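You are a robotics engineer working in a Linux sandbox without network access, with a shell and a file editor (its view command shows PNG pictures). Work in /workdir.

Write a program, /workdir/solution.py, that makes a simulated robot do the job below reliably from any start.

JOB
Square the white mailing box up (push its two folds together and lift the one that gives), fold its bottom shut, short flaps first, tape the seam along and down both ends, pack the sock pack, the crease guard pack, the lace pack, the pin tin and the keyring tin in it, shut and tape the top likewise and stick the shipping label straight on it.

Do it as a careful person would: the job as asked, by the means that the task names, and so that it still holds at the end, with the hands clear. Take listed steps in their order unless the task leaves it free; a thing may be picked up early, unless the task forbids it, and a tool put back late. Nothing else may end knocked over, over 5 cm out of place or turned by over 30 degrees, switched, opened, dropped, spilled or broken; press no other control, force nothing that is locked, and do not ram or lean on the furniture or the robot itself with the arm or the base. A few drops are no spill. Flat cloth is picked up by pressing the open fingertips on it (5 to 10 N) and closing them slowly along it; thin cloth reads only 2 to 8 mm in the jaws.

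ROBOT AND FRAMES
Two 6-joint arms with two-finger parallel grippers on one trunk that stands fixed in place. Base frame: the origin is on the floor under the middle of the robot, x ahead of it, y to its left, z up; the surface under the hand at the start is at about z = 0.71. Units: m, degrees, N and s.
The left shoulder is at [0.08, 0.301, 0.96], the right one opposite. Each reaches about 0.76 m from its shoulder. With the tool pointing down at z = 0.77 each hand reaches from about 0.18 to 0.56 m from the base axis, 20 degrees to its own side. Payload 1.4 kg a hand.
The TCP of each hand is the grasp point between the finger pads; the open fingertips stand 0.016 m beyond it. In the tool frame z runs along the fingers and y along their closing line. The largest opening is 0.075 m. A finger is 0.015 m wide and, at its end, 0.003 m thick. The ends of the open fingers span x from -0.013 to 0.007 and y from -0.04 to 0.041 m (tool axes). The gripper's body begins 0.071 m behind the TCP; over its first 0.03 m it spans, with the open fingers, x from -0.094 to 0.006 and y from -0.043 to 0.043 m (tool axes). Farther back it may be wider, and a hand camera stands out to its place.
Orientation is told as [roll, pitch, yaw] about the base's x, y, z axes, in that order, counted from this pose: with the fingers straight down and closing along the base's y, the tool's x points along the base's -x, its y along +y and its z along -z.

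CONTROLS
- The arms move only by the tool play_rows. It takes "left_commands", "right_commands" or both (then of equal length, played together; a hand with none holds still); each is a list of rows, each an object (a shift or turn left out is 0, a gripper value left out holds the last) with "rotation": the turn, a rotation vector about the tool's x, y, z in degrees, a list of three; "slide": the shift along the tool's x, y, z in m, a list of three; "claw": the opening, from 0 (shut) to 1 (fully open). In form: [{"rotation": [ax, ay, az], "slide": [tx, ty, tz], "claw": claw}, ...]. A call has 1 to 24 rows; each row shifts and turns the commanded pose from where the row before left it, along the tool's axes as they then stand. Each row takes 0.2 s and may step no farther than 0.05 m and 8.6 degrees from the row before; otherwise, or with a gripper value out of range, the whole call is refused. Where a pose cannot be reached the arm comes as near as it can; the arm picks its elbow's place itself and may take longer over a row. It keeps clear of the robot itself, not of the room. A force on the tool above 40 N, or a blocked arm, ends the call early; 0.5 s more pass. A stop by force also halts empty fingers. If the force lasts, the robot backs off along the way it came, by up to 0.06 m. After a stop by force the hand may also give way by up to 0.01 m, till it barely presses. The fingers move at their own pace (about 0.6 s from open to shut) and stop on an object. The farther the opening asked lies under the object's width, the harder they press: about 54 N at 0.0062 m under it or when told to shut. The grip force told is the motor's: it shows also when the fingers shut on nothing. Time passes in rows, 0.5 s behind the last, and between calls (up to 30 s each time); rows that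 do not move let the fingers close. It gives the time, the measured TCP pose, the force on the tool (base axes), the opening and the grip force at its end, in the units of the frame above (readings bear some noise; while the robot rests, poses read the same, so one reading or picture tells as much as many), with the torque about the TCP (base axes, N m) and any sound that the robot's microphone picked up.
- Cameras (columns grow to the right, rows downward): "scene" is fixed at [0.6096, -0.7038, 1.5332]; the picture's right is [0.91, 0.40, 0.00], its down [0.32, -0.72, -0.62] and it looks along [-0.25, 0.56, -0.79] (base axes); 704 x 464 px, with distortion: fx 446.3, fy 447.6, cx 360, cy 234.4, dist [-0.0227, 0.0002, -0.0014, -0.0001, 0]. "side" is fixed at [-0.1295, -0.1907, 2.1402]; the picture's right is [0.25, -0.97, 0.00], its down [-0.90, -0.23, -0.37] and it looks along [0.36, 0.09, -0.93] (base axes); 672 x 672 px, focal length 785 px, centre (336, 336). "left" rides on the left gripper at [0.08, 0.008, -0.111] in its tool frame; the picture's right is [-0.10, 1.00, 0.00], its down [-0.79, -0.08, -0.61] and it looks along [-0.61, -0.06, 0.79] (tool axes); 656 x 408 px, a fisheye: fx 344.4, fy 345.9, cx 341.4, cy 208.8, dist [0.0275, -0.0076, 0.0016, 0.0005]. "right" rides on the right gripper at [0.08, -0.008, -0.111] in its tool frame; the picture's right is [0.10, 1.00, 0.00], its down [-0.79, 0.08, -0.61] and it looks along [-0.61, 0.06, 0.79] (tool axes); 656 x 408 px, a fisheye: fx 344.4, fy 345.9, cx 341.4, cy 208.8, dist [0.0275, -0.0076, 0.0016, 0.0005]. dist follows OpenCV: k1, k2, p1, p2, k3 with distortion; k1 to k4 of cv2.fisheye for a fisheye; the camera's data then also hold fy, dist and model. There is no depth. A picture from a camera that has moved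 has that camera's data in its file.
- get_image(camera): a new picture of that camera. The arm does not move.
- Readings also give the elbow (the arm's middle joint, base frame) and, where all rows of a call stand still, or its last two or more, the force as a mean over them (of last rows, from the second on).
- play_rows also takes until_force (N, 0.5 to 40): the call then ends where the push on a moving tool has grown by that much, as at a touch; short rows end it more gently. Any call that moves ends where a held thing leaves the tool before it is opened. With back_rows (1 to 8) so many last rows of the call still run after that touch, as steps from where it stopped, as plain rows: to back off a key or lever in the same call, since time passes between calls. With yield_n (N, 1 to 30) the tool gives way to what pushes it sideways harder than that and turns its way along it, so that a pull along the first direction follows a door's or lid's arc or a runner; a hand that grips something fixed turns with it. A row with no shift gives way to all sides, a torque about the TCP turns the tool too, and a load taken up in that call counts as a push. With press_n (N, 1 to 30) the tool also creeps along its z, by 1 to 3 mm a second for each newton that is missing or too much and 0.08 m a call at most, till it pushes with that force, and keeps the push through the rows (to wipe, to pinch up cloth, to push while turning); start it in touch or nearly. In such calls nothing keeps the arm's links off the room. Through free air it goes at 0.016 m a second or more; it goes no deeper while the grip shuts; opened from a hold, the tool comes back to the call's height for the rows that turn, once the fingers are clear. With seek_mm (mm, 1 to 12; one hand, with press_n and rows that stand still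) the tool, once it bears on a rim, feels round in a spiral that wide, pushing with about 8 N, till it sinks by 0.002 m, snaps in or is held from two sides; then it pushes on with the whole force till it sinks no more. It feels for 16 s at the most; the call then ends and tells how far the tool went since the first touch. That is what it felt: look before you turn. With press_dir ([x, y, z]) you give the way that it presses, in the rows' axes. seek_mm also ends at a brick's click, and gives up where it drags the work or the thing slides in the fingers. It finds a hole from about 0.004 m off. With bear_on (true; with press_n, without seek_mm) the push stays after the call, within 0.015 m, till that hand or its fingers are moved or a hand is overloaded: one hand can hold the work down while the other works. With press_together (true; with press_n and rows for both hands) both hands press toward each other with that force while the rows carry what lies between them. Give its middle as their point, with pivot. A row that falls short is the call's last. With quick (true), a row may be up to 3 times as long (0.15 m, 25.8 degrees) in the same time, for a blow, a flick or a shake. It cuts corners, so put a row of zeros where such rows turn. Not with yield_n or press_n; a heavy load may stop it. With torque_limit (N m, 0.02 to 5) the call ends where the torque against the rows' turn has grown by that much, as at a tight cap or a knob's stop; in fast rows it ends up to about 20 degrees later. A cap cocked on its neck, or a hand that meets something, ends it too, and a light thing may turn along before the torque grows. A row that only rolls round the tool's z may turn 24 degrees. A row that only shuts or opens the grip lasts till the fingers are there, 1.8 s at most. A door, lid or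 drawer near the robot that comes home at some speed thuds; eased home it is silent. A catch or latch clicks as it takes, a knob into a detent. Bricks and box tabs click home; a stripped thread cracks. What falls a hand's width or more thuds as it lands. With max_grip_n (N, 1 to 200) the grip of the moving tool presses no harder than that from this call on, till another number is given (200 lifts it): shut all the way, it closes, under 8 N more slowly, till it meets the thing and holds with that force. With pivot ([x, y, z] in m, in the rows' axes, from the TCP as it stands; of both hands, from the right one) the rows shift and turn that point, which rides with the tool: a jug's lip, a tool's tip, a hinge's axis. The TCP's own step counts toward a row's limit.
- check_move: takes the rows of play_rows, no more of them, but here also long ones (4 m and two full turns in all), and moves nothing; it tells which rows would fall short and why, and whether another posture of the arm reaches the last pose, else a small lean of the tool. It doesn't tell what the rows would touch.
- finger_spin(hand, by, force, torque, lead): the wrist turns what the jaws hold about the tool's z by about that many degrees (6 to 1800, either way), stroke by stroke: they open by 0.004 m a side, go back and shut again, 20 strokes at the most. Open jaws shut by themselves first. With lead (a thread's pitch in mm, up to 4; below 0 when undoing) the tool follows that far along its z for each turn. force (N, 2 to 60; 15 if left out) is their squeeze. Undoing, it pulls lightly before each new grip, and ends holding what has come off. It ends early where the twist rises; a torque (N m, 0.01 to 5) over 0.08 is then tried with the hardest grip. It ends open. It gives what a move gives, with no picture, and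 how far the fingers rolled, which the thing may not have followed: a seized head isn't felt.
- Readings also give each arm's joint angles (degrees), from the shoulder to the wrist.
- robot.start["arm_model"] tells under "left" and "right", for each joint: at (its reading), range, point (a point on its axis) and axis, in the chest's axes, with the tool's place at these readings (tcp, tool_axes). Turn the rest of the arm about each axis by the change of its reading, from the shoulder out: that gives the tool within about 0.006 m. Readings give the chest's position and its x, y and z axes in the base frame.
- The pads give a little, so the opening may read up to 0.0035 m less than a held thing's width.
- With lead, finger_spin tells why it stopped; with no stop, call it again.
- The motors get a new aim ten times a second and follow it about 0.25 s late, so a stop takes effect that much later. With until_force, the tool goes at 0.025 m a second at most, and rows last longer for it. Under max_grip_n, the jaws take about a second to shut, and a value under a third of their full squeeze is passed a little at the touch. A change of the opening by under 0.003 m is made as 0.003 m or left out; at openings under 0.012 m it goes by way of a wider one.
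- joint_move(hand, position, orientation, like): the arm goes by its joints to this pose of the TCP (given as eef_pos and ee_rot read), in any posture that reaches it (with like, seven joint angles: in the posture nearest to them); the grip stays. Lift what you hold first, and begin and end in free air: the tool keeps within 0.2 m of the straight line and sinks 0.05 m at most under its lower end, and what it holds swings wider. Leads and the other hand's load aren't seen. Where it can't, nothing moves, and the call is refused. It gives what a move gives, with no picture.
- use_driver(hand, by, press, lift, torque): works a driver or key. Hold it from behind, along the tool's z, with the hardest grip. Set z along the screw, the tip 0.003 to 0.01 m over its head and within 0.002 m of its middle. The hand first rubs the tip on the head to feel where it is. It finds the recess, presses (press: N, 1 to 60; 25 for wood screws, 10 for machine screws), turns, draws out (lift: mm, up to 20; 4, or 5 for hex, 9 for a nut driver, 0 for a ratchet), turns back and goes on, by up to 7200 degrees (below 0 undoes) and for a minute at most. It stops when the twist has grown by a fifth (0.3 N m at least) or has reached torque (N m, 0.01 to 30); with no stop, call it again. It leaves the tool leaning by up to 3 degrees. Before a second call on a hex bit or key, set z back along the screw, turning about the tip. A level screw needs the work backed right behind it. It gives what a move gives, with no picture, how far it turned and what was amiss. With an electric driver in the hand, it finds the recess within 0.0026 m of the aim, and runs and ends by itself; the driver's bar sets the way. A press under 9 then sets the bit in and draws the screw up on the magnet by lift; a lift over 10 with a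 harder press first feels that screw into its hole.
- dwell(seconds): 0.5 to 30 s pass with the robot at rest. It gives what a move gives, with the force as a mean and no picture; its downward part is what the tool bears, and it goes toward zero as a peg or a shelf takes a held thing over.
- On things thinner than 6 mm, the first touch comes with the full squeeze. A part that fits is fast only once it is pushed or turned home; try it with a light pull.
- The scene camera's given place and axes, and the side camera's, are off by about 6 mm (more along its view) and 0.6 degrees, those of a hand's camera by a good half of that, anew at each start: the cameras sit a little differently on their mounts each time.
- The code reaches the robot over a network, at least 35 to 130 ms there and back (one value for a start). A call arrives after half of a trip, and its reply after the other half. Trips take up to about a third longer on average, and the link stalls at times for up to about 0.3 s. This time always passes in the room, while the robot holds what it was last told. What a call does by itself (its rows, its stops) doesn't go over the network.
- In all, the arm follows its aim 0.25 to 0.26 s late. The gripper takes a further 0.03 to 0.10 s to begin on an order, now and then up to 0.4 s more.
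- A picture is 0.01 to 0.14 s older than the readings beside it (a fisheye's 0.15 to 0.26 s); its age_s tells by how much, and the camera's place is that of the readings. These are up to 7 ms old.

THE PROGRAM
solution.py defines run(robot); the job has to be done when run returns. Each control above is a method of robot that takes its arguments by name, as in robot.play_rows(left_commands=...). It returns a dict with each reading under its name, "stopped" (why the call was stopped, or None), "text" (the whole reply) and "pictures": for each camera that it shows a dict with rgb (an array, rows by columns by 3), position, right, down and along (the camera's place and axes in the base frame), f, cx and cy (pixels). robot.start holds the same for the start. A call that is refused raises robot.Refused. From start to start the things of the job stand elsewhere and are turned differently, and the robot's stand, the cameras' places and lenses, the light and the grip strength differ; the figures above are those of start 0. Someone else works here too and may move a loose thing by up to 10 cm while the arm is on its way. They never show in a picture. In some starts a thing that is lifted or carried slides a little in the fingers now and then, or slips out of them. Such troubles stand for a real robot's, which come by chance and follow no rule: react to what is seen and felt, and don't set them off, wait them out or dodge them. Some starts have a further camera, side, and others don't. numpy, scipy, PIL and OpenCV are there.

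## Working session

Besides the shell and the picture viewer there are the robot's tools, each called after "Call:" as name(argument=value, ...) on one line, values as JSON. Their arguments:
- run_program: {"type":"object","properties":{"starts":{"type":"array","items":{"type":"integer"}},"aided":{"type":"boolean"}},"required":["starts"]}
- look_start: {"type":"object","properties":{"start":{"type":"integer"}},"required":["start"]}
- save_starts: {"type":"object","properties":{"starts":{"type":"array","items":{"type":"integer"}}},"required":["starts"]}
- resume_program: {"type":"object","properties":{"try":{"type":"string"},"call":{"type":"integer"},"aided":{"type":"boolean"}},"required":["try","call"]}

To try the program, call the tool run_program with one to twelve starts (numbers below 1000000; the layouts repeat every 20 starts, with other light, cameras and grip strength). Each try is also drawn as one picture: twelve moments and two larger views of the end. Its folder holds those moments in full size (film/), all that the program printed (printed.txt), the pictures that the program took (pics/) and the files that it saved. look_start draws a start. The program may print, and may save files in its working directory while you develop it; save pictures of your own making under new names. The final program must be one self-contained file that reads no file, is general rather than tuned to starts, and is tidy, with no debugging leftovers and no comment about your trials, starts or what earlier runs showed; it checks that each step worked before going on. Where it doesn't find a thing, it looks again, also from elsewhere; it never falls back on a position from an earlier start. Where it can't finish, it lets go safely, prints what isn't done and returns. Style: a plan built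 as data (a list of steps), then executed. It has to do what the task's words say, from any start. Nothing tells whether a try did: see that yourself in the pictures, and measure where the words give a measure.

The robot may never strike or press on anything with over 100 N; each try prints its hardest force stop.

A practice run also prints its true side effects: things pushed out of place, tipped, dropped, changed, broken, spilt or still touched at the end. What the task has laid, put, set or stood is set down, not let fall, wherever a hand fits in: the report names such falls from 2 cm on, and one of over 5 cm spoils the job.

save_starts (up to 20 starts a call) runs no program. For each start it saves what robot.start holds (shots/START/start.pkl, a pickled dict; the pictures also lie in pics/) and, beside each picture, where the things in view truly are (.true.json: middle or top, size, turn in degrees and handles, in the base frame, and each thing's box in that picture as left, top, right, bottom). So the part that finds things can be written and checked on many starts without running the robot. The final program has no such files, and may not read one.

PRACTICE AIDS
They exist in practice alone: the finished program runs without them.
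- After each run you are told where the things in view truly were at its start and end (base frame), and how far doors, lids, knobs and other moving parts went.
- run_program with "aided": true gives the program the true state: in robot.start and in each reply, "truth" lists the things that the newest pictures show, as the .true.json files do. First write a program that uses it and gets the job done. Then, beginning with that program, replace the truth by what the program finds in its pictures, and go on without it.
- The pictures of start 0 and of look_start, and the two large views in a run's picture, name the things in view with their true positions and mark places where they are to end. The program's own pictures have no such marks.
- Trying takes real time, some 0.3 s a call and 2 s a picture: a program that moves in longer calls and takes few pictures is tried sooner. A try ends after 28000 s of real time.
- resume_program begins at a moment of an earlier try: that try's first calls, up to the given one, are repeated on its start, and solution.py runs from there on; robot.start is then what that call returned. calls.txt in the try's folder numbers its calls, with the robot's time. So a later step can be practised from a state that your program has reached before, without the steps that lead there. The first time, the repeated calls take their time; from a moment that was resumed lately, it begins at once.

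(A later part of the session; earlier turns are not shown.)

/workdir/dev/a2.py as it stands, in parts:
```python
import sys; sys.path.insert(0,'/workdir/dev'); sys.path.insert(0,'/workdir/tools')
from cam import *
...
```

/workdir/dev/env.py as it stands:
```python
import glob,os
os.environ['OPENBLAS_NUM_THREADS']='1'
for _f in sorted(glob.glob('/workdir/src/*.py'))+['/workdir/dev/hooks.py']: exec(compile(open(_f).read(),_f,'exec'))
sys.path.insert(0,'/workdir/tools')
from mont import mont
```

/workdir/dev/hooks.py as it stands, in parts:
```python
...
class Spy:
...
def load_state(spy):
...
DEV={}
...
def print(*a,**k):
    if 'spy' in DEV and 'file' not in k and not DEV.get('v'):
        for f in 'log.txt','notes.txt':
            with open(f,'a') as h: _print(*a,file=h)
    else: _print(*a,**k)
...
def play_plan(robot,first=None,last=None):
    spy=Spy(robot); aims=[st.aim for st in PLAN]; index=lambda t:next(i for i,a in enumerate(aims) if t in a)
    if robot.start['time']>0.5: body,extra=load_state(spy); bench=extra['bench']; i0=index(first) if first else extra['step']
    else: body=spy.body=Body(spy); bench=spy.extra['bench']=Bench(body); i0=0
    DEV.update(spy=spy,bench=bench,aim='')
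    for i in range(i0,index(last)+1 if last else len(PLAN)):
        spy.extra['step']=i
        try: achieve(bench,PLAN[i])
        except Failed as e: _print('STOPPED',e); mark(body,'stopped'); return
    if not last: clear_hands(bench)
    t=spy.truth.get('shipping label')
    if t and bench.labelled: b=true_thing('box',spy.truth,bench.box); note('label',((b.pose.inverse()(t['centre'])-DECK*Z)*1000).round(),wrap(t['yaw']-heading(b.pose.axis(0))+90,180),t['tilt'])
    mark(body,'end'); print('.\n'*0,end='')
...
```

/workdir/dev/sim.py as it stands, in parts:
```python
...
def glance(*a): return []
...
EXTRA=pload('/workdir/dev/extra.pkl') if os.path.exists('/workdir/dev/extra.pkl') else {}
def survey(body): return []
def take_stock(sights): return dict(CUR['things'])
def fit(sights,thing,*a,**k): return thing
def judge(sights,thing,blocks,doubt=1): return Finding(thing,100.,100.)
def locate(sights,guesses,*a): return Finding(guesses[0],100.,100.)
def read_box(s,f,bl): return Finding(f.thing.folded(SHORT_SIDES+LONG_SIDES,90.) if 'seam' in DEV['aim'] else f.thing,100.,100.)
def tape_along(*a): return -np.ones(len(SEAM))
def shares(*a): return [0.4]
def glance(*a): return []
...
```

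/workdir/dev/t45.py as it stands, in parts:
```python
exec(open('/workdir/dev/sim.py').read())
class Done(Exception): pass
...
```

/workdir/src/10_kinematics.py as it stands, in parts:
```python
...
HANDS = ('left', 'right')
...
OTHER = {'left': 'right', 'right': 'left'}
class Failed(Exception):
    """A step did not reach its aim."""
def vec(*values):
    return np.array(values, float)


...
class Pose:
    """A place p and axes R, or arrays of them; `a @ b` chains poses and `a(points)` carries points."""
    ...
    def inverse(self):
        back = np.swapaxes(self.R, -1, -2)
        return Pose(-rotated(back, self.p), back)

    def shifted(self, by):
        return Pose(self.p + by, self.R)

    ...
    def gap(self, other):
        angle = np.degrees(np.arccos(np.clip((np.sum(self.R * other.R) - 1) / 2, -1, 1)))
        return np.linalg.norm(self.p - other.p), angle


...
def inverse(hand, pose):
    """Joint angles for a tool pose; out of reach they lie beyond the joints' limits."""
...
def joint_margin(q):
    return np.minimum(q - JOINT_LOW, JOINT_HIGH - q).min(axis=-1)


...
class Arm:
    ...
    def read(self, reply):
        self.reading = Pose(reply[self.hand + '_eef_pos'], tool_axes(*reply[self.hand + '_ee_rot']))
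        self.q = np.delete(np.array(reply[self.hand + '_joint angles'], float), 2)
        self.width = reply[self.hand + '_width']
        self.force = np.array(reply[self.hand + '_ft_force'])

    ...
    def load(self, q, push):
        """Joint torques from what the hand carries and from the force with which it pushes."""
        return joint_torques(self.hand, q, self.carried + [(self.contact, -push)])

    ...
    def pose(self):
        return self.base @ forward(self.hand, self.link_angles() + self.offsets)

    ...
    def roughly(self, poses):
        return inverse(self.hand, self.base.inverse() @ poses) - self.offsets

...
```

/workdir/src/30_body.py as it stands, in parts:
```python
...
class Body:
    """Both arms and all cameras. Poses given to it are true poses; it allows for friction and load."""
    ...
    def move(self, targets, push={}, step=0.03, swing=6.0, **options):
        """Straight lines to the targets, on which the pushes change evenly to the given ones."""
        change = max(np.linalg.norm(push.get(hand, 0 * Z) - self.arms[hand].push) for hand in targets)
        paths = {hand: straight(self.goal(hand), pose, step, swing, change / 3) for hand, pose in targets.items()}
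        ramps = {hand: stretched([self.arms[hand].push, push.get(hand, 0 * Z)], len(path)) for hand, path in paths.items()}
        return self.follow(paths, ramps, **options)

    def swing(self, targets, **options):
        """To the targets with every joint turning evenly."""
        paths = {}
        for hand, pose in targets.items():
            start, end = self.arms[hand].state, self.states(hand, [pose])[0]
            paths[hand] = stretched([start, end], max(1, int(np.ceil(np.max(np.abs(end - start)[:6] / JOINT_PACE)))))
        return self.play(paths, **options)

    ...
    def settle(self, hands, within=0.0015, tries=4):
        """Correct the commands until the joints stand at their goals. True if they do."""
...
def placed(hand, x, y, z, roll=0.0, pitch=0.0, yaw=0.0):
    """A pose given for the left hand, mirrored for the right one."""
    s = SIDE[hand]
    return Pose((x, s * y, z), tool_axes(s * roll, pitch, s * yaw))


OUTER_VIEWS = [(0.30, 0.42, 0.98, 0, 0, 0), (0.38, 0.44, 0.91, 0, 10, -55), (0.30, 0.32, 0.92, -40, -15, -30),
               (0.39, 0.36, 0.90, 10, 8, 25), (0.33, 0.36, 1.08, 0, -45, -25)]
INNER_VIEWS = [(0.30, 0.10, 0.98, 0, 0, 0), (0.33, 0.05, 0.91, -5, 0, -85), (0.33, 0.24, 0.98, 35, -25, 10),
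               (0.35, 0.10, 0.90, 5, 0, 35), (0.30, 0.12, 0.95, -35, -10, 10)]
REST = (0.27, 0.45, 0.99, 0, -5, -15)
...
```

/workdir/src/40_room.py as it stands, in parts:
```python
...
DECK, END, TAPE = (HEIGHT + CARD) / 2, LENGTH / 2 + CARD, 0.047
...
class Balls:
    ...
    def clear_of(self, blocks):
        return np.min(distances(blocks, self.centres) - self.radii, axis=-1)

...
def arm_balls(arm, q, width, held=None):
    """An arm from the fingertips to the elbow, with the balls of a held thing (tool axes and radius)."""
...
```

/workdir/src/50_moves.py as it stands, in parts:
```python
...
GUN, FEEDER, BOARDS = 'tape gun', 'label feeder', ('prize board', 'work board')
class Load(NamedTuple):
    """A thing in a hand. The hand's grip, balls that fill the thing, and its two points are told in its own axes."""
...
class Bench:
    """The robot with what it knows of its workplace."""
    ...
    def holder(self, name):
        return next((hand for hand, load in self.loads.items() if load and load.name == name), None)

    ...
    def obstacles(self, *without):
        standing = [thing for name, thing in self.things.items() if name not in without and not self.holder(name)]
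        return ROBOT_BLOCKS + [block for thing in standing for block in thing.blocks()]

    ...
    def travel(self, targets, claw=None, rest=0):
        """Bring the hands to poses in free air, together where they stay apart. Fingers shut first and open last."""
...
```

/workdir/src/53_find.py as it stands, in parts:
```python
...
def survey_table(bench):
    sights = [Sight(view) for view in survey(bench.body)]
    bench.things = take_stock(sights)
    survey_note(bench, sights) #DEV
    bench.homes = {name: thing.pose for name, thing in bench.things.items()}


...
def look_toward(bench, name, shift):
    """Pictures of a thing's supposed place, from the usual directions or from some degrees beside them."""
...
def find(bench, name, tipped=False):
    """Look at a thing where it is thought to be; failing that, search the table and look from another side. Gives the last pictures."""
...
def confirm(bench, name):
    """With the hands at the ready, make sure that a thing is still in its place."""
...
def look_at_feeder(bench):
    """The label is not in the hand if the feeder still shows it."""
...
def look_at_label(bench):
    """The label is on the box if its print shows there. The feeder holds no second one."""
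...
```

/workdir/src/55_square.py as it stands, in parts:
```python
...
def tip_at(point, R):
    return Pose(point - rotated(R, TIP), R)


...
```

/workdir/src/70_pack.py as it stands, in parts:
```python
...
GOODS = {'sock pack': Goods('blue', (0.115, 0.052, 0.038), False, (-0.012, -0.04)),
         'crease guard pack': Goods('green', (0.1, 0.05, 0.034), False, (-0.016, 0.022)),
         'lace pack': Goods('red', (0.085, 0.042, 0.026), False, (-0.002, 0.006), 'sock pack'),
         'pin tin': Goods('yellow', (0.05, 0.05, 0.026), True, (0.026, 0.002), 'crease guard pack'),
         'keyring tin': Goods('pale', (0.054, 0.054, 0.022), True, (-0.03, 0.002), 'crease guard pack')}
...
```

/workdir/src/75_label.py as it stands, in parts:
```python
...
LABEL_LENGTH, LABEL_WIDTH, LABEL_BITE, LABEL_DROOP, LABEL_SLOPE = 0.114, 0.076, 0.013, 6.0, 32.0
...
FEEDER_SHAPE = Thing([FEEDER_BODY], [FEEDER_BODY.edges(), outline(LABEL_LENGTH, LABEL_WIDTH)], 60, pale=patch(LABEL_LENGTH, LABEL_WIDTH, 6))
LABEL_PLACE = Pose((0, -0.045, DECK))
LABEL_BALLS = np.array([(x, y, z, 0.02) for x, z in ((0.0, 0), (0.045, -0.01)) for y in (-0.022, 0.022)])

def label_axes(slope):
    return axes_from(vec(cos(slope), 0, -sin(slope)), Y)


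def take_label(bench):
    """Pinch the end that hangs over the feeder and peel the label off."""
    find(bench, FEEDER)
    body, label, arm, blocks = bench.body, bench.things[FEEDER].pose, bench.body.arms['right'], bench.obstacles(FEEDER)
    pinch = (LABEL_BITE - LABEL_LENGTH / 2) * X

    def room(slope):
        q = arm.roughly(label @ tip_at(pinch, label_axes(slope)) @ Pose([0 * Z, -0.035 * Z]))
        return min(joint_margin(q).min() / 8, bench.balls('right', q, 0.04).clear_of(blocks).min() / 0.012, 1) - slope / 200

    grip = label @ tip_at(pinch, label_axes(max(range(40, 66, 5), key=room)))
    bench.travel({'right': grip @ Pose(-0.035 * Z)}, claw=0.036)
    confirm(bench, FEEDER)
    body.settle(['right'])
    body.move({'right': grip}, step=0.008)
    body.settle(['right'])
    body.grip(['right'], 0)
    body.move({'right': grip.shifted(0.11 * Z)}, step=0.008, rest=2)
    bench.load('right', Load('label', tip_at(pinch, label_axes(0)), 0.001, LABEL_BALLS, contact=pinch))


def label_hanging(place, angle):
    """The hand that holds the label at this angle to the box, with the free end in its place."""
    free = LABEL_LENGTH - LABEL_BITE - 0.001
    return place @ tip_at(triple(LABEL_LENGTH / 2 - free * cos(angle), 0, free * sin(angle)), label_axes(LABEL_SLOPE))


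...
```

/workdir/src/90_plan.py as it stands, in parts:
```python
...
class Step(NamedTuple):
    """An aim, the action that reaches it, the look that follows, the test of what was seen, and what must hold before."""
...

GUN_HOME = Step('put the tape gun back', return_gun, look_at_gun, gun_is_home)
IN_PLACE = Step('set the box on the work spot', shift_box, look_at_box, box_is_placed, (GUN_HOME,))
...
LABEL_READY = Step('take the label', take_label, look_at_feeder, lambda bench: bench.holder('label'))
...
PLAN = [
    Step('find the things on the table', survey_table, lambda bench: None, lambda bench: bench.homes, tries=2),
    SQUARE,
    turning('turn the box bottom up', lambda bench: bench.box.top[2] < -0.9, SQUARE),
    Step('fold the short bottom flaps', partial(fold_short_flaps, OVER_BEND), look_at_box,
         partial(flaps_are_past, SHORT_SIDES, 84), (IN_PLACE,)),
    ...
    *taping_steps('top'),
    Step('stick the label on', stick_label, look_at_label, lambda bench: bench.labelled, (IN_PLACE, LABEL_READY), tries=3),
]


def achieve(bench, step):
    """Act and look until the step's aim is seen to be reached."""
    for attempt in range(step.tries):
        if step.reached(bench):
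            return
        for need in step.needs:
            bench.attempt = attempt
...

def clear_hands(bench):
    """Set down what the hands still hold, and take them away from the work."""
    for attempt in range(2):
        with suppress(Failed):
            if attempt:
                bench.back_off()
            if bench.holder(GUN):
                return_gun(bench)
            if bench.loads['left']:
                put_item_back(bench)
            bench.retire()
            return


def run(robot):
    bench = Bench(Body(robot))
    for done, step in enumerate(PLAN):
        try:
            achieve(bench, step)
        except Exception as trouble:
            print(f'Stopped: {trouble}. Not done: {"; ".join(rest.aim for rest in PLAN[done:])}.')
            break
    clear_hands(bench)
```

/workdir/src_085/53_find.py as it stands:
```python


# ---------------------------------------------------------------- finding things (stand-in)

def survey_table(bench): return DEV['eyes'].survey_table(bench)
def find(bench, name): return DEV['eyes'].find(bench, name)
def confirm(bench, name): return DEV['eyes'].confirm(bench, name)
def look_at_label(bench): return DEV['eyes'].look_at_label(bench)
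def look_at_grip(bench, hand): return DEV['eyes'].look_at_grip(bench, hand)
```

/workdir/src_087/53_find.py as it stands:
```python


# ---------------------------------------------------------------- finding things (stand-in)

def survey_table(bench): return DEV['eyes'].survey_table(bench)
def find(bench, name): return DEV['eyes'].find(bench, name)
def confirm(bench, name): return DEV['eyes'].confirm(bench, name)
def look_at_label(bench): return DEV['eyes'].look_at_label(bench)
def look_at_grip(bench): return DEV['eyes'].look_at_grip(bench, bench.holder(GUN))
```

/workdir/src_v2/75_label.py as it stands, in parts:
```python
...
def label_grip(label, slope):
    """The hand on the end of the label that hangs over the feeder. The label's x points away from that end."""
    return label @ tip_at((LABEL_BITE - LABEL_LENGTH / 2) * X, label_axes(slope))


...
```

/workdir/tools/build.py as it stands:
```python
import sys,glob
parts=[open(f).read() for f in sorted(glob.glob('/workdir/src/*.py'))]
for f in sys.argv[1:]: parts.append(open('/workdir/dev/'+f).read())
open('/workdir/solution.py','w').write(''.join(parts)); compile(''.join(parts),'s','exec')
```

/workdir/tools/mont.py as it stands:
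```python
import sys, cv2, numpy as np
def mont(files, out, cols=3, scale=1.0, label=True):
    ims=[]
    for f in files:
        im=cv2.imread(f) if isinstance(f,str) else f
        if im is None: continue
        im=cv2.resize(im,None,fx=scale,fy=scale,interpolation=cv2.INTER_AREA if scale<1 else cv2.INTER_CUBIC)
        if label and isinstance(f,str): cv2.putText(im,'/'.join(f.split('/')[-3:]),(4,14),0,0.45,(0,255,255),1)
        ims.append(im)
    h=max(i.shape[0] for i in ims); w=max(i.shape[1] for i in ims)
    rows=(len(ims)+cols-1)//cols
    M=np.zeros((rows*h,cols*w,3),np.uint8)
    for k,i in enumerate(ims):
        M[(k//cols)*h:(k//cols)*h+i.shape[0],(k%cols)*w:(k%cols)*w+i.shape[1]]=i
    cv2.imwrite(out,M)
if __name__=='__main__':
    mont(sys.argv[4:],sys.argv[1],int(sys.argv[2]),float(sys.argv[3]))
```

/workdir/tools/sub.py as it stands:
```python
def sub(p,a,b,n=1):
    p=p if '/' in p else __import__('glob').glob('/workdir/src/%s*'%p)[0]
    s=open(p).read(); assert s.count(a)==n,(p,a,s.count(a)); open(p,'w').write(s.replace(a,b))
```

```bash
cd /workdir; python3 - <<'EOF'
import sys; sys.path.insert(0,'/workdir/tools')
from sub import sub
s=open('/workdir/src/75_label.py').read()
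old=s[s.index('def take_label'):s.index('def label_hanging')]
sub('75',old,'''def label_grip(bench):
    """The right hand on the end that hangs over the feeder, as flat as the arm has room for."""
    label, arm, blocks = bench.things[FEEDER].pose, bench.body.arms['right'], bench.obstacles(FEEDER)

    def room(slope):
        q = arm.roughly(label @ tip_at(LABEL_PINCH, label_axes(slope)) @ Pose([0 * Z, -0.035 * Z]))
        return min(joint_margin(q).min() / 8, arm_balls(arm, q, 0.04).clear_of(blocks).min() / 0.012, 1) - slope / 200

    return label @ tip_at(LABEL_PINCH, label_axes(max(range(40, 66, 5), key=room)))


def take_label(bench):
    """Pinch the label and peel it off."""
    find(bench, FEEDER)
    body, grip = bench.body, label_grip(bench)
    bench.travel({'right': grip @ Pose(-0.035 * Z)}, claw=0.036)
    confirm(bench, FEEDER)
    body.settle(['right'])
    body.move({'right': grip}, step=0.008)
    body.settle(['right'])
    body.grip(['right'], 0)
    body.move({'right': grip.shifted(0.11 * Z)}, step=0.008, rest=2)
    bench.load('right', Load('label', tip_at(LABEL_PINCH, label_axes(0)), 0.001, LABEL_BALLS, contact=LABEL_PINCH))


def put_label_back(bench):
    body, grip = bench.body, label_grip(bench)
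    bench.travel({'right': grip.shifted(0.12 * Z)})
    body.move({'right': grip.shifted(0.005 * Z)}, step=0.008)
    body.grip(['right'], 0.036)
    bench.load('right', None)
    body.move({'right': grip @ Pose(-0.04 * Z)}, step=0.008)


''')
sub('75',"LABEL_PLACE = Pose((0, -0.045, DECK))\n","LABEL_PLACE, LABEL_PINCH = Pose((0, -0.045, DECK)), (LABEL_BITE - LABEL_LENGTH / 2) * X\n")
sub('30','''def survey(body):
    """Photograph the table from many postures and calibrate the arms by it. Gives the pictures."""
    shots = []
    body.swing({hand: placed(hand, *REST) for hand in HANDS}, claw=0.075)
    for inner in HANDS:
        for near, far in zip(INNER_VIEWS, OUTER_VIEWS):
            body.swing({inner: placed(inner, *near), OTHER[inner]: placed(OTHER[inner], *far)}, rest=5)
''','''def survey(body, shift):
    """Photograph the table from many postures, all shifted alike, and calibrate the arms anew by it. Gives the pictures."""
    shots = []
    for arm in body.arms.values():
        arm.mount = None
    body.swing({hand: placed(hand, *REST) for hand in HANDS}, claw=0.075)
    for inner in HANDS:
        for near, far in zip(INNER_VIEWS, OUTER_VIEWS):
            body.swing({hand: placed(hand, *view).shifted(shift) for hand, view in ((inner, near), (OTHER[inner], far))}, rest=5)
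''')
sub('53',"survey(bench.body)]","survey(bench.body, bench.attempt * vec(0.02, 0, 0.03))]")
s=open('/workdir/src/90_plan.py').read()
sub('90',s[s.index('def clear_hands'):],'''def run(robot):
    bench = Bench(Body(robot))
    for done, step in enumerate(PLAN):
        try:
            achieve(bench, step)
        except Exception as trouble:
            print(f'Stopped: {trouble}. Not done: {"; ".join(rest.aim for rest in PLAN[done:])}.')
            break
    for step in CLEARING:
        try:
            achieve(bench, step)
        except Exception as trouble:
            print(f'Not done: {step.aim} ({trouble}).')
''')
sub('90',"survey_table, lambda bench: None, lambda","survey_table, no_look, lambda")
sub('90',"GUN_HOME = Step(",'''def no_look(bench):
    """For steps that see or feel their result as they go."""


def hands_are_clear(bench):
    return all(bench.body.pose(hand).gap(placed(hand, *REST))[0] < 0.04 for hand in HANDS)


GUN_HOME = Step(''')
sub('90',"""(IN_PLACE, LABEL_READY), tries=3),
]
""","""(IN_PLACE, LABEL_READY), tries=3),
]
# What follows the plan, whether it was finished or not.
CLEARING = [
    Step('set the tape gun down', return_gun, no_look, lambda bench: not bench.holder(GUN), tries=2),
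    Step('set the label down', put_label_back, no_look, lambda bench: not bench.holder('label'), tries=2),
    Step('set the goods down', put_item_back, no_look, lambda bench: not any(map(bench.holder, GOODS)), tries=2),
    Step('take the hands clear', Bench.retire, no_look, hands_are_clear),
]
""")
import re
h=open('/workdir/dev/hooks.py').read(); h=h.replace("    if not last: clear_hands(bench)\n","    if not last:\n        for st in CLEARING: achieve(bench,st)\n"); open('/workdir/dev/hooks.py','w').write(h)
h=open('/workdir/dev/sim.py').read(); h=h.replace("def survey(body): return []","def survey(body,shift): return []"); open('/workdir/dev/sim.py','w').write(h)
EOF
python3 tools/final.py
cat > dev/probe_lab.py <<'EOF'
def run(robot):
    spy=Spy(robot); body,extra=load_state(spy); bench=extra['bench']; DEV.update(spy=spy,bench=bench,aim='')
    if bench.holder('label'):
        for st in CLEARING: achieve(bench,st)
        look_at_feeder(bench); glance(bench,['scene']); look_toward(bench,FEEDER,0)
        achieve(bench,PLAN[-1])
    else: look_at_label(bench)
    for st in CLEARING: achieve(bench,st)
    print('labelled',bench.labelled)
EOF
cat > dev/probe_sur.py <<'EOF'
_ts=take_stock
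def take_stock(s):
    if not DEV.get('once'): DEV['once']=1; raise Failed('probe')
    return _ts(s)
def run(robot): play_plan(robot,last='find the things')
EOF
python3 tools/build.py hooks.py probe_sur.py; grep -n "MARK" runs/094_start235/log.txt | sed -n '/label/p' | head -3
```

```text
unused arg no_look bench
unused arg likelihood blocks
unused arg likelihood blocks
unused const BY_THE_ROLL
twice []
unknown []
2733 lines; longest 145 over 150: 0
109:== MARK take_the_label#0 call 991 time 1928.4 cpu 251
112:== MARK stick_the_label_on#0 call 1010 time 1959.0 cpu 254
115:== MARK take_the_label#0 call 1046 time 2023.6 cpu 258
```

Call:
run_program(starts=[232], aided=true)

```text
start 232: the program ran to its end; ended at 107 s after 63 calls; force stops 0; side effects: none; picture: runs/095_start232/film.png
truly, at the start (base frame, m): white mailing box middle [0.231, 0.14, 0.712], turned -80.0 degrees; sock pack middle [0.395, 0.47, 0.735], turned -90.0 degrees; white mailing box inside top [0.187, 0.133, 0.798], turned -80.0 degrees; crease guard pack middle [0.3, 0.475, 0.733], turned -90.0 degrees; lace pack middle [0.21, 0.48, 0.729], turned -90.0 degrees; pin tin middle [0.355, 0.35, 0.729], turned -90.0 degrees; keyring tin middle [0.24, 0.355, 0.727], turned -90.0 degrees; shipping label middle [0.311, -0.44, 0.791], turned -90.0 degrees; white mailing box back wall middle [0.26, -0.027, 0.722], turned to 178.0 degrees (shut 90.0, open 0.0); white mailing box back top flap middle [0.353, -0.011, 0.722], turned to 0.0 degrees (shut 90.0, open 0.0); white mailing box right top flap middle [0.355, -0.046, 0.715], turned to -0.0 degrees (shut 90.0, open 0.0); white mailing box back bottom flap middle [0.168, -0.043, 0.722], turned to 0.0 degrees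 (shut 90.0, open 0.0); white mailing box front top flap middle [0.324, 0.157, 0.712], turned to 0.0 degrees (shut 90.0, open 0.0); white mailing box left wall middle [0.225, 0.175, 0.719], turned to 2.0 degrees (shut 90.0, open 0.0); prize board middle [0.3, 0.425, 0.713], turned -90.0 degrees; white mailing box left top flap middle [0.314, 0.19, 0.719], turned to 0.0 degrees (shut 90.0, open 0.0)
truly, at the end (base frame, m): white mailing box middle [0.231, 0.14, 0.712], turned -80.0 degrees; sock pack middle [0.395, 0.47, 0.735], turned -90.0 degrees; white mailing box inside top [0.187, 0.133, 0.798], turned -80.0 degrees; crease guard pack middle [0.3, 0.475, 0.733], turned -90.0 degrees; lace pack middle [0.21, 0.48, 0.729], turned -90.0 degrees; pin tin middle [0.355, 0.35, 0.729], turned -90.0 degrees; keyring tin middle [0.24, 0.355, 0.727], turned -90.0 degrees; shipping label middle [0.311, -0.44, 0.791], turned -90.0 degrees; white mailing box back top flap middle [0.353, -0.011, 0.722], turned to 0.0 degrees (shut 90.0, open 0.0); white mailing box right top flap middle [0.355, -0.046, 0.715], turned to -0.0 degrees (shut 90.0, open 0.0); white mailing box back wall middle [0.26, -0.027, 0.722], turned to 178.0 degrees (shut 90.0, open 0.0); prize board middle [0.3, 0.425, 0.713], turned -90.0 degrees; white mailing box back bottom flap middle [0.168, -0.043, 0.722], turned to 0.0 degrees (shut 90.0, open 0.0); mailing box leaflet middle [0.553, 0.13, 0.843], turned -90.0 degrees; red tape gun middle [0.303, -0.293, 0.745], turned 0.0 degrees; white mailing box front top flap middle [0.324, 0.157, 0.712], turned to 0.0 degrees (shut 90.0, open 0.0)
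truly, parts that move: white mailing box back wall turns from 90 (shut) to 0 (open) degrees: 178 at the start, 178 to 178 on the way, 178 at the end; white mailing box back top flap turns from 90 (shut) to 0 (open) degrees: 0 at the start, 0 to 0 on the way, 0 at the end; white mailing box right top flap turns from 90 (shut) to 0 (open) degrees: -0 at the start, -0 to -0 on the way, -0 at the end; white mailing box back bottom flap turns from 90 (shut) to 0 (open) degrees: 0 at the start, 0 to 0 on the way, 0 at the end; white mailing box front top flap turns from 90 (shut) to 0 (open) degrees: 0 at the start, 0 to 0 on the way, 0 at the end; white mailing box left wall turns from 90 (shut) to 0 (open) degrees: 2 at the start, 2 to 2 on the way, 2 at the end; white mailing box left top flap turns from 90 (shut) to 0 (open) degrees: 0 at the start, 0 to 0 on the way, 0 at the end; white mailing box right wall turns from 90 (shut) to 0 (open) degrees: 2 at the start, 2 to 2 on the way, 2 at the end
STOPPED could not find the things on the table
```

```bash
cd /workdir; cat runs/095_start232/log.txt | cut -c1-300; cat > dev/t46.py <<'EOF'
exec(open('/workdir/dev/env.py').read())
for sh in (0,0,0),(.02,0,.03),(.02,0,0),(0,0,.02),(.02,0,.01),(.03,0,0),(-.02,0,0):
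    print(sh,[round(float(joint_margin(inverse('left',placed('left',*v).shifted(vec(*sh)))))) for v in INNER_VIEWS+OUTER_VIEWS])
EOF
python3 dev/t46.py
```

```text
== MARK find_the_things_on_the_table#0 call 0 time 0.0 cpu 0
find the things on the table: probe
== MARK find_the_things_on_the_table#1 call 36 time 64.5 cpu 4
find the things on the table: the left hand cannot reach where it has to go
== MARK stopped call 63 time 107.3 cpu 5
(0, 0, 0) [9, 15, 8, 19, 47, 11, 21, 4, 11, 24]
(0.02, 0, 0.03) [1, 6, 2, 10, 44, 3, 12, -3, 1, 20]
(0.02, 0, 0) [8, 12, 9, 17, 51, 10, 18, 3, 8, 26]
(0, 0, 0.02) [4, 10, 3, 15, 47, 6, 16, 0, 7, 19]
(0.02, 0, 0.01) [6, 10, 6, 15, 49, 8, 16, 1, 6, 24]
(0.03, 0, 0) [7, 11, 9, 16, 51, 10, 17, 3, 6, 27]
(-0.02, 0, 0) [10, 17, 7, 20, 43, 11, 23, 5, 14, 21]
```

```bash
cd /workdir; python3 - <<'EOF'
import sys; sys.path.insert(0,'/workdir/tools')
from sub import sub
sub('53',"bench.attempt * vec(0.02, 0, 0.03))]","0.03 * bench.attempt * X)]")
EOF
python3 tools/build.py hooks.py probe_sur.py
```

```text
(no output)
```

Call:
run_program(starts=[232], aided=true)

```text
start 232: the program ran to its end; ended at 124 s after 71 calls; force stops 0; side effects: none; picture: runs/096_start232/film.png
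truly, at the start (base frame, m): white mailing box middle [0.231, 0.14, 0.712], turned -80.0 degrees; sock pack middle [0.395, 0.47, 0.735], turned -90.0 degrees; white mailing box inside top [0.187, 0.133, 0.798], turned -80.0 degrees; crease guard pack middle [0.3, 0.475, 0.733], turned -90.0 degrees; lace pack middle [0.21, 0.48, 0.729], turned -90.0 degrees; pin tin middle [0.355, 0.35, 0.729], turned -90.0 degrees; keyring tin middle [0.24, 0.355, 0.727], turned -90.0 degrees; shipping label middle [0.311, -0.44, 0.791], turned -90.0 degrees; white mailing box back wall middle [0.26, -0.027, 0.722], turned to 178.0 degrees (shut 90.0, open 0.0); white mailing box back top flap middle [0.353, -0.011, 0.722], turned to 0.0 degrees (shut 90.0, open 0.0); white mailing box right top flap middle [0.355, -0.046, 0.715], turned to -0.0 degrees (shut 90.0, open 0.0); white mailing box back bottom flap middle [0.168, -0.043, 0.722], turned to 0.0 degrees (shut 90.0, open 0.0); white mailing box front top flap middle [0.324, 0.157, 0.712], turned to 0.0 degrees (shut 90.0, open 0.0); white mailing box left wall middle [0.225, 0.175, 0.719], turned to 2.0 degrees (shut 90.0, open 0.0); prize board middle [0.3, 0.425, 0.713], turned -90.0 degrees; white mailing box left top flap middle [0.314, 0.19, 0.719], turned to 0.0 degrees (shut 90.0, open 0.0)
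truly, at the end (base frame, m): sock pack middle [0.395, 0.47, 0.735], turned -90.0 degrees; white mailing box inside top [0.187, 0.133, 0.798], turned -80.0 degrees; crease guard pack middle [0.3, 0.475, 0.733], turned -90.0 degrees; lace pack middle [0.21, 0.48, 0.729], turned -90.0 degrees; pin tin middle [0.355, 0.35, 0.729], turned -90.0 degrees; keyring tin middle [0.24, 0.355, 0.727], turned -90.0 degrees; shipping label middle [0.311, -0.44, 0.791], turned -90.0 degrees; label feeder middle [0.337, -0.44, 0.753], turned -90.0 degrees; prize board middle [0.3, 0.425, 0.713], turned -90.0 degrees; tan work board middle [0.305, -0.368, 0.713], turned -90.0 degrees; red tape gun middle [0.303, -0.293, 0.745], turned 0.0 degrees; white mailing box left top flap middle [0.314, 0.19, 0.719], turned to 0.0 degrees (shut 90.0, open 0.0); white mailing box left wall middle [0.225, 0.175, 0.719], turned to 2.0 degrees (shut 90.0, open 0.0); red t-shirt middle [0.424, 0.729, 0.75], its own corners (two of the hem, then the upper outer ends) [[0.505, 0.684, 0.716], [0.337, 0.659, 0.726], [0.36, 0.716, 0.715], [0.46, 0.729, 0.715]], the middle of its top edge [0.337, 0.789, 0.72], 19% lying open; white mailing box front top flap middle [0.324, 0.157, 0.712], turned to 0.0 degrees (shut 90.0, open 0.0); white mailing box left bottom flap middle [0.137, 0.159, 0.719], turned to 0.0 degrees (shut 90.0, open 0.0)
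truly, parts that move: white mailing box back wall turns from 90 (shut) to 0 (open) degrees: 178 at the start, 178 to 178 on the way, 178 at the end; white mailing box back top flap turns from 90 (shut) to 0 (open) degrees: 0 at the start, 0 to 0 on the way, 0 at the end; white mailing box right top flap turns from 90 (shut) to 0 (open) degrees: -0 at the start, -0 to -0 on the way, -0 at the end; white mailing box back bottom flap turns from 90 (shut) to 0 (open) degrees: 0 at the start, 0 to 0 on the way, 0 at the end; white mailing box front top flap turns from 90 (shut) to 0 (open) degrees: 0 at the start, 0 to 0 on the way, 0 at the end; white mailing box left wall turns from 90 (shut) to 0 (open) degrees: 2 at the start, 2 to 2 on the way, 2 at the end; white mailing box left top flap turns from 90 (shut) to 0 (open) degrees: 0 at the start, 0 to 0 on the way, 0 at the end; white mailing box right wall turns from 90 (shut) to 0 (open) degrees: 2 at the start, 2 to 2 on the way, 2 at the end
```

```bash
cd /workdir; tail -40 runs/096_start232/log.txt; cat runs/096_start232/printed.txt | tail -20; ls tools dev; cat probe_lab.py 2>/dev/null || cat dev/probe_lab.py tools/probe_lab.py
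```

```text
== MARK find_the_things_on_the_table#0 call 0 time 0.0 cpu 0
find the things on the table: probe
== MARK find_the_things_on_the_table#1 call 36 time 64.8 cpu 4
    survey lace pack err -0 -31 0 7.9 BAD
== MARK end call 71 time 124.1 cpu 59

dev:
a1.py
a10.py
a2.py
a3.py
a4.py
a5.py
a6.py
a7.py
a8.py
a9.py
b1.py
b2.py
b3.py
b4.py
b5.py
b6.py
c1.py
c2.py
c3.py
cam.py
e1.py
e2.py
env.py
full.py
g1.py
g2.py
g3.py
g4.py
g5.py
g6.py
g7.py
hooks.py
hooks_v2.py
k1.py
k2.py
k3.py
k4.py
kin.py
l1.py
layout_T.pkl
layouts.py
lib0.py
lib1.py
looks.py
ortho.py
p1.py
p2.py
p3.py
p4.py
p5.py
p6.py
p7.py
p8.py
probe_box.py
probe_lab.py
probe_reset.py
probe_sur.py
seam.py
sfm.py
show.py
sim.py
t1.py
t10.py
t11.py
t12.py
t13.py
t14.py
t15.py
t16.py
t17.py
t18.py
t2.py
t20.py
t21.py
t22.py
t23.py
t24.py
t25.py
t26.py
t27.py
t28.py
t29.py
t3.py
t30.py
t31.py
t32.py
t33.py
t34.py
t35.py
t36.py
t37.py
t4.py
t40.py
t41.py
t42.py
t43.py
t44.py
t45.py
t46.py
t5.py
t6.py
t7.py
t8.py
t9.py
vis.py
x1.py
x10.py
x11.py
x12.py
x13.py
x14.py
x15.py
x16.py
x17.py
x18.py
x19.py
x2.py
x20.py
x21.py
x22.py
x23.py
x24.py
x25.py
x26.py
x27.py
x28.py
x29.py
x3.py
x30.py
x31.py
x32.py
x33.py
x4.py
x40.py
x5.py
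x6.py
x7.py
x8.py
x9.py

tools:
build.py
final.py
lg.sh
m
mont.py
p
sh.sh
sub.py
v
z
def run(robot):
    spy=Spy(robot); body,extra=load_state(spy); bench=extra['bench']; DEV.update(spy=spy,bench=bench,aim='')
    if bench.holder('label'):
        for st in CLEARING: achieve(bench,st)
        look_at_feeder(bench); glance(bench,['scene']); look_toward(bench,FEEDER,0)
        achieve(bench,PLAN[-1])
    else: look_at_label(bench)
    for st in CLEARING: achieve(bench,st)
    print('labelled',bench.labelled)cat: tools/probe_lab.py: No such file or directory
```

```bash
cd /workdir; cat dev/probe_sur.py; grep -n "survey" dev/hooks.py | head; grep -n "def survey" -A60 src/53_find.py | head -150; grep -n "survey" runs/094_start232/log.txt | head; ls runs/096_start232
```

```text
_ts=take_stock
def take_stock(s):
    if not DEV.get('once'): DEV['once']=1; raise Failed('probe')
    return _ts(s)
def run(robot): play_plan(robot,last='find the things')
143:def survey_note(bench,sights):
145:    true={n:seen(n,None) for n in ALL()}; record('survey',None,bench,sights,true)
146:    e={n:error(n,t,true[n]) for n,t in bench.things.items() if n not in('table','leaflet')}; note('survey',*[n+' '+x for n,x in e.items() if 'BAD' in x]); note(str(e),verbose=1)
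75:def survey_table(bench):
76-    sights = [Sight(view) for view in survey(bench.body, 0.03 * bench.attempt * X)]
77-    bench.things = take_stock(sights)
78-    survey_note(bench, sights) #DEV
79-    bench.homes = {name: thing.pose for name, thing in bench.things.items()}
80-
81-
82-def shares(sights, points, normals, blocks, picture):
83-    """For each group of points on a face, the highest mean that any sight's `picture` has there; -1 if none has them well in view."""
84-    best = np.full(len(points), -1.0)
85-    for sight in sights:
86-        pixels = sight.view.project(points)
87-        seen = (sample(sight.view.free, pixels) > 0.9) & sight.shows(points.reshape(-1, 3), blocks).reshape(points.shape[:2])
88-        mean = np.sum(sample(picture(sight), pixels) * seen, axis=1) / np.maximum(seen.sum(axis=1), 1)
89-        facing = dot(unit(sight.view.pose.p - points[:, 0]), normals)
90-        best = np.maximum(best, np.where((seen.mean(axis=1) > 0.6) & (facing > 0.25), mean, -1))
91-    return best
92-
93-
94-def tape_along(sights, box, blocks):
95-    """How much tape shows at the places of SEAM, which runs on down both ends."""
96-    spots = triple(np.clip(SEAM, -END, END)[:, None], np.linspace(-0.01, 0.01, 5), DECK - np.maximum(np.abs(SEAM[:, None]) - END, 0))
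97-    normals = np.where(np.abs(SEAM[:, None]) < END, Z, times(np.sign(SEAM), box.pose.axis(0)))
98-    return shares(sights, box.pose(spots * 1.02), normals, blocks + box.blocks(), lambda sight: sight.tint('orange'))
99-
100-
101-def fit_flaps(sights, box, blocks):
102-    """The box with the angles of its upper flaps. A hidden flap stays as it is thought to be."""
103-    for side in LONG_SIDES + SHORT_SIDES:
104-        thought = best = box.flaps[side, 1]
105-        for shrink, changes in (MEDIUM, np.r_[0, np.arange(-24, 103, 6) - thought]), (FINE, np.arange(-4, 5, 2)):
106-            angles = best + changes
107-            scores = [Match(sights, box.folded([side], angle), blocks, shrink).verdict()[0] for angle in angles]
108-            best = angles[np.argmax(scores - 0.12 * np.abs(angles - thought))]
109-        box = box.folded([side], float(best))
110-    return box
111-
112-
113-def read_box(sights, found, blocks):
114-    """The box with its flaps, which are shut if tape lies on the seam, and then its place once more."""
115-    box = found.thing
116-    if box.pose.R[2, 2] > 0.7:
117-        shut = box.folded(SHORT_SIDES + LONG_SIDES, 90.0)
118-        taped = box.flaps[FAR, 1] > 40 and np.sum(tape_along(sights, shut, blocks)[np.abs(SEAM) < END] > 0.7) > 8
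119-        box = shut if taped else fit_flaps(sights, box, blocks)
120-    return judge(sights, refine(sights, box, blocks, reach(0.008, 0.008, 0.004 * (len(sights) > 1), turn_z=3, corner=4)), blocks, found.doubt)
121-
122-
123-def look_into_box(bench, shift=0):
124-    return look_over(bench, bench.box.pose(patch(LENGTH, WIDTH) - 0.03 * Z), {'left': (160 - shift, 90 - abs(shift) / 2)})
125-
126-
127-def look_toward(bench, name, shift):
128-    """Pictures of a thing's supposed place, from the usual directions or from some degrees beside them."""
129-    thing = bench.things[name]
130-    if name == 'box':
131-        azimuth, elevations = (112, (32, 38)) if thing.is_shut() else (125, (40, 58))
132-        directions = {hand: (SIDE[hand] * (azimuth + shift), above + shift / 2)
133-                      for hand, above in zip(HANDS, elevations) if not bench.loads[hand]}
134-        return look_over(bench, thing.points(), directions)
135-    if name in GOODS and is_packed(name, bench):
2:    survey lace pack err -1 -23 0 3.7 BAD
calls.txt
film
film.png
log.txt
looks.log
notes.txt
pics
printed.txt
solution.py
```

```bash
cd /workdir; cat src/90_plan.py
```

```text
# ---------------------------------------------------------------- the plan

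class Step(NamedTuple):
    """An aim, the action that reaches it, the look that follows, the test of what was seen, and what must hold before."""
    aim: str
    act: Callable
    look: Callable
    reached: Callable
    needs: tuple = ()
    tries: int = 4


def no_look(bench):
    """For steps that see or feel their result as they go."""


def hands_are_clear(bench):
    return all(bench.body.pose(hand).gap(placed(hand, *REST))[0] < 0.04 for hand in HANDS)


GUN_HOME = Step('put the tape gun back', return_gun, look_at_gun, gun_is_home)
IN_PLACE = Step('set the box on the work spot', shift_box, look_at_box, box_is_placed, (GUN_HOME,))
FLAT_IN_PLACE = Step('draw the flat box to the work spot', drag_flat_box, look_at_box, flat_box_is_placed)
SQUARE = Step('square the box up', square_box, look_at_box, box_is_square, (FLAT_IN_PLACE,), tries=7)
LABEL_READY = Step('take the label', take_label, look_at_feeder, lambda bench: bench.holder('label'))


def turning(aim, reached, *needs):
    return Step(aim, roll_box, partial(look_at_box, tipped=True), reached, needs, tries=6)


def taping_half(end, hand):
    gun = Step(f'take the tape gun in the {hand} hand', partial(fetch_gun, TAPING[hand]), look_at_gun, partial(gun_is_held, TAPING[hand]))
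    return Step(f'tape the {hand} half of the {end} seam', partial(tape_half, hand), look_at_box, partial(is_taped, [hand]), (IN_PLACE, gun))


def taping_steps(end):
    long_flaps = Step(f'fold the long {end} flaps', fold_long_flaps, look_at_box, partial(flaps_are_past, LONG_SIDES, 42), (IN_PLACE,))
    halves = taping_half(end, 'left'), taping_half(end, 'right')
    return [long_flaps, Step(f'tape the whole {end} seam', Bench.retire, look_at_box, partial(is_taped, HANDS), (*halves, GUN_HOME), tries=3)]


PLAN = [
    Step('find the things on the table', survey_table, no_look, lambda bench: bench.homes, tries=2),
    SQUARE,
    turning('turn the box bottom up', lambda bench: bench.box.top[2] < -0.9, SQUARE),
    Step('fold the short bottom flaps', partial(fold_short_flaps, OVER_BEND), look_at_box,
         partial(flaps_are_past, SHORT_SIDES, 84), (IN_PLACE,)),
    *taping_steps('bottom'),
    turning('tip the box on its side', lambda bench: bench.box.top[2] > -0.5),
    turning('turn the box top up', lambda bench: bench.box.top[2] > 0.9),
    *(Step(f'pack the {name}', partial(pack, name), partial(look_at_item, name), partial(is_packed, name), (IN_PLACE,), tries=5)
      for name in GOODS),
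    Step('fold the short top flaps', partial(fold_short_flaps, 105.0), look_at_box,
         lambda bench: flaps_are_past([LEFT], 84, bench) and flaps_are_past([RIGHT], 50, bench), (IN_PLACE,)),
    Step('tuck the far flap over the short ones', tuck_far_flap, look_at_box, partial(flaps_are_past, [FAR], 20), (IN_PLACE,)),
    *taping_steps('top'),
    Step('stick the label on', stick_label, look_at_label, lambda bench: bench.labelled, (IN_PLACE, LABEL_READY), tries=3),
]
# What follows the plan, whether it was finished or not.
CLEARING = [
    Step('set the tape gun down', return_gun, no_look, lambda bench: not bench.holder(GUN), tries=2),
    Step('set the label down', put_label_back, no_look, lambda bench: not bench.holder('label'), tries=2),
    Step('set the goods down', put_item_back, no_look, lambda bench: not any(map(bench.holder, GOODS)), tries=2),
    Step('take the hands clear', Bench.retire, no_look, hands_are_clear),
]


def achieve(bench, step):
    """Act and look until the step's aim is seen to be reached."""
    for attempt in range(step.tries):
        if step.reached(bench):
            return
        for need in step.needs:
            bench.attempt = attempt
            achieve(bench, need)
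        bench.attempt = attempt
        begin(bench, step.aim) #DEV
        try:
            step.act(bench)
        except Failed as trouble:
            print(f'{step.aim}: {trouble}')
            bench.back_off()
        step.look(bench)
    if not step.reached(bench):
        raise Failed(f'could not {step.aim}')


def run(robot):
    bench = Bench(Body(robot))
    for done, step in enumerate(PLAN):
        try:
            achieve(bench, step)
        except Exception as trouble:
            print(f'Stopped: {trouble}. Not done: {"; ".join(rest.aim for rest in PLAN[done:])}.')
            break
    for step in CLEARING:
        try:
            achieve(bench, step)
        except Exception as trouble:
            print(f'Not done: {step.aim} ({trouble}).')
```

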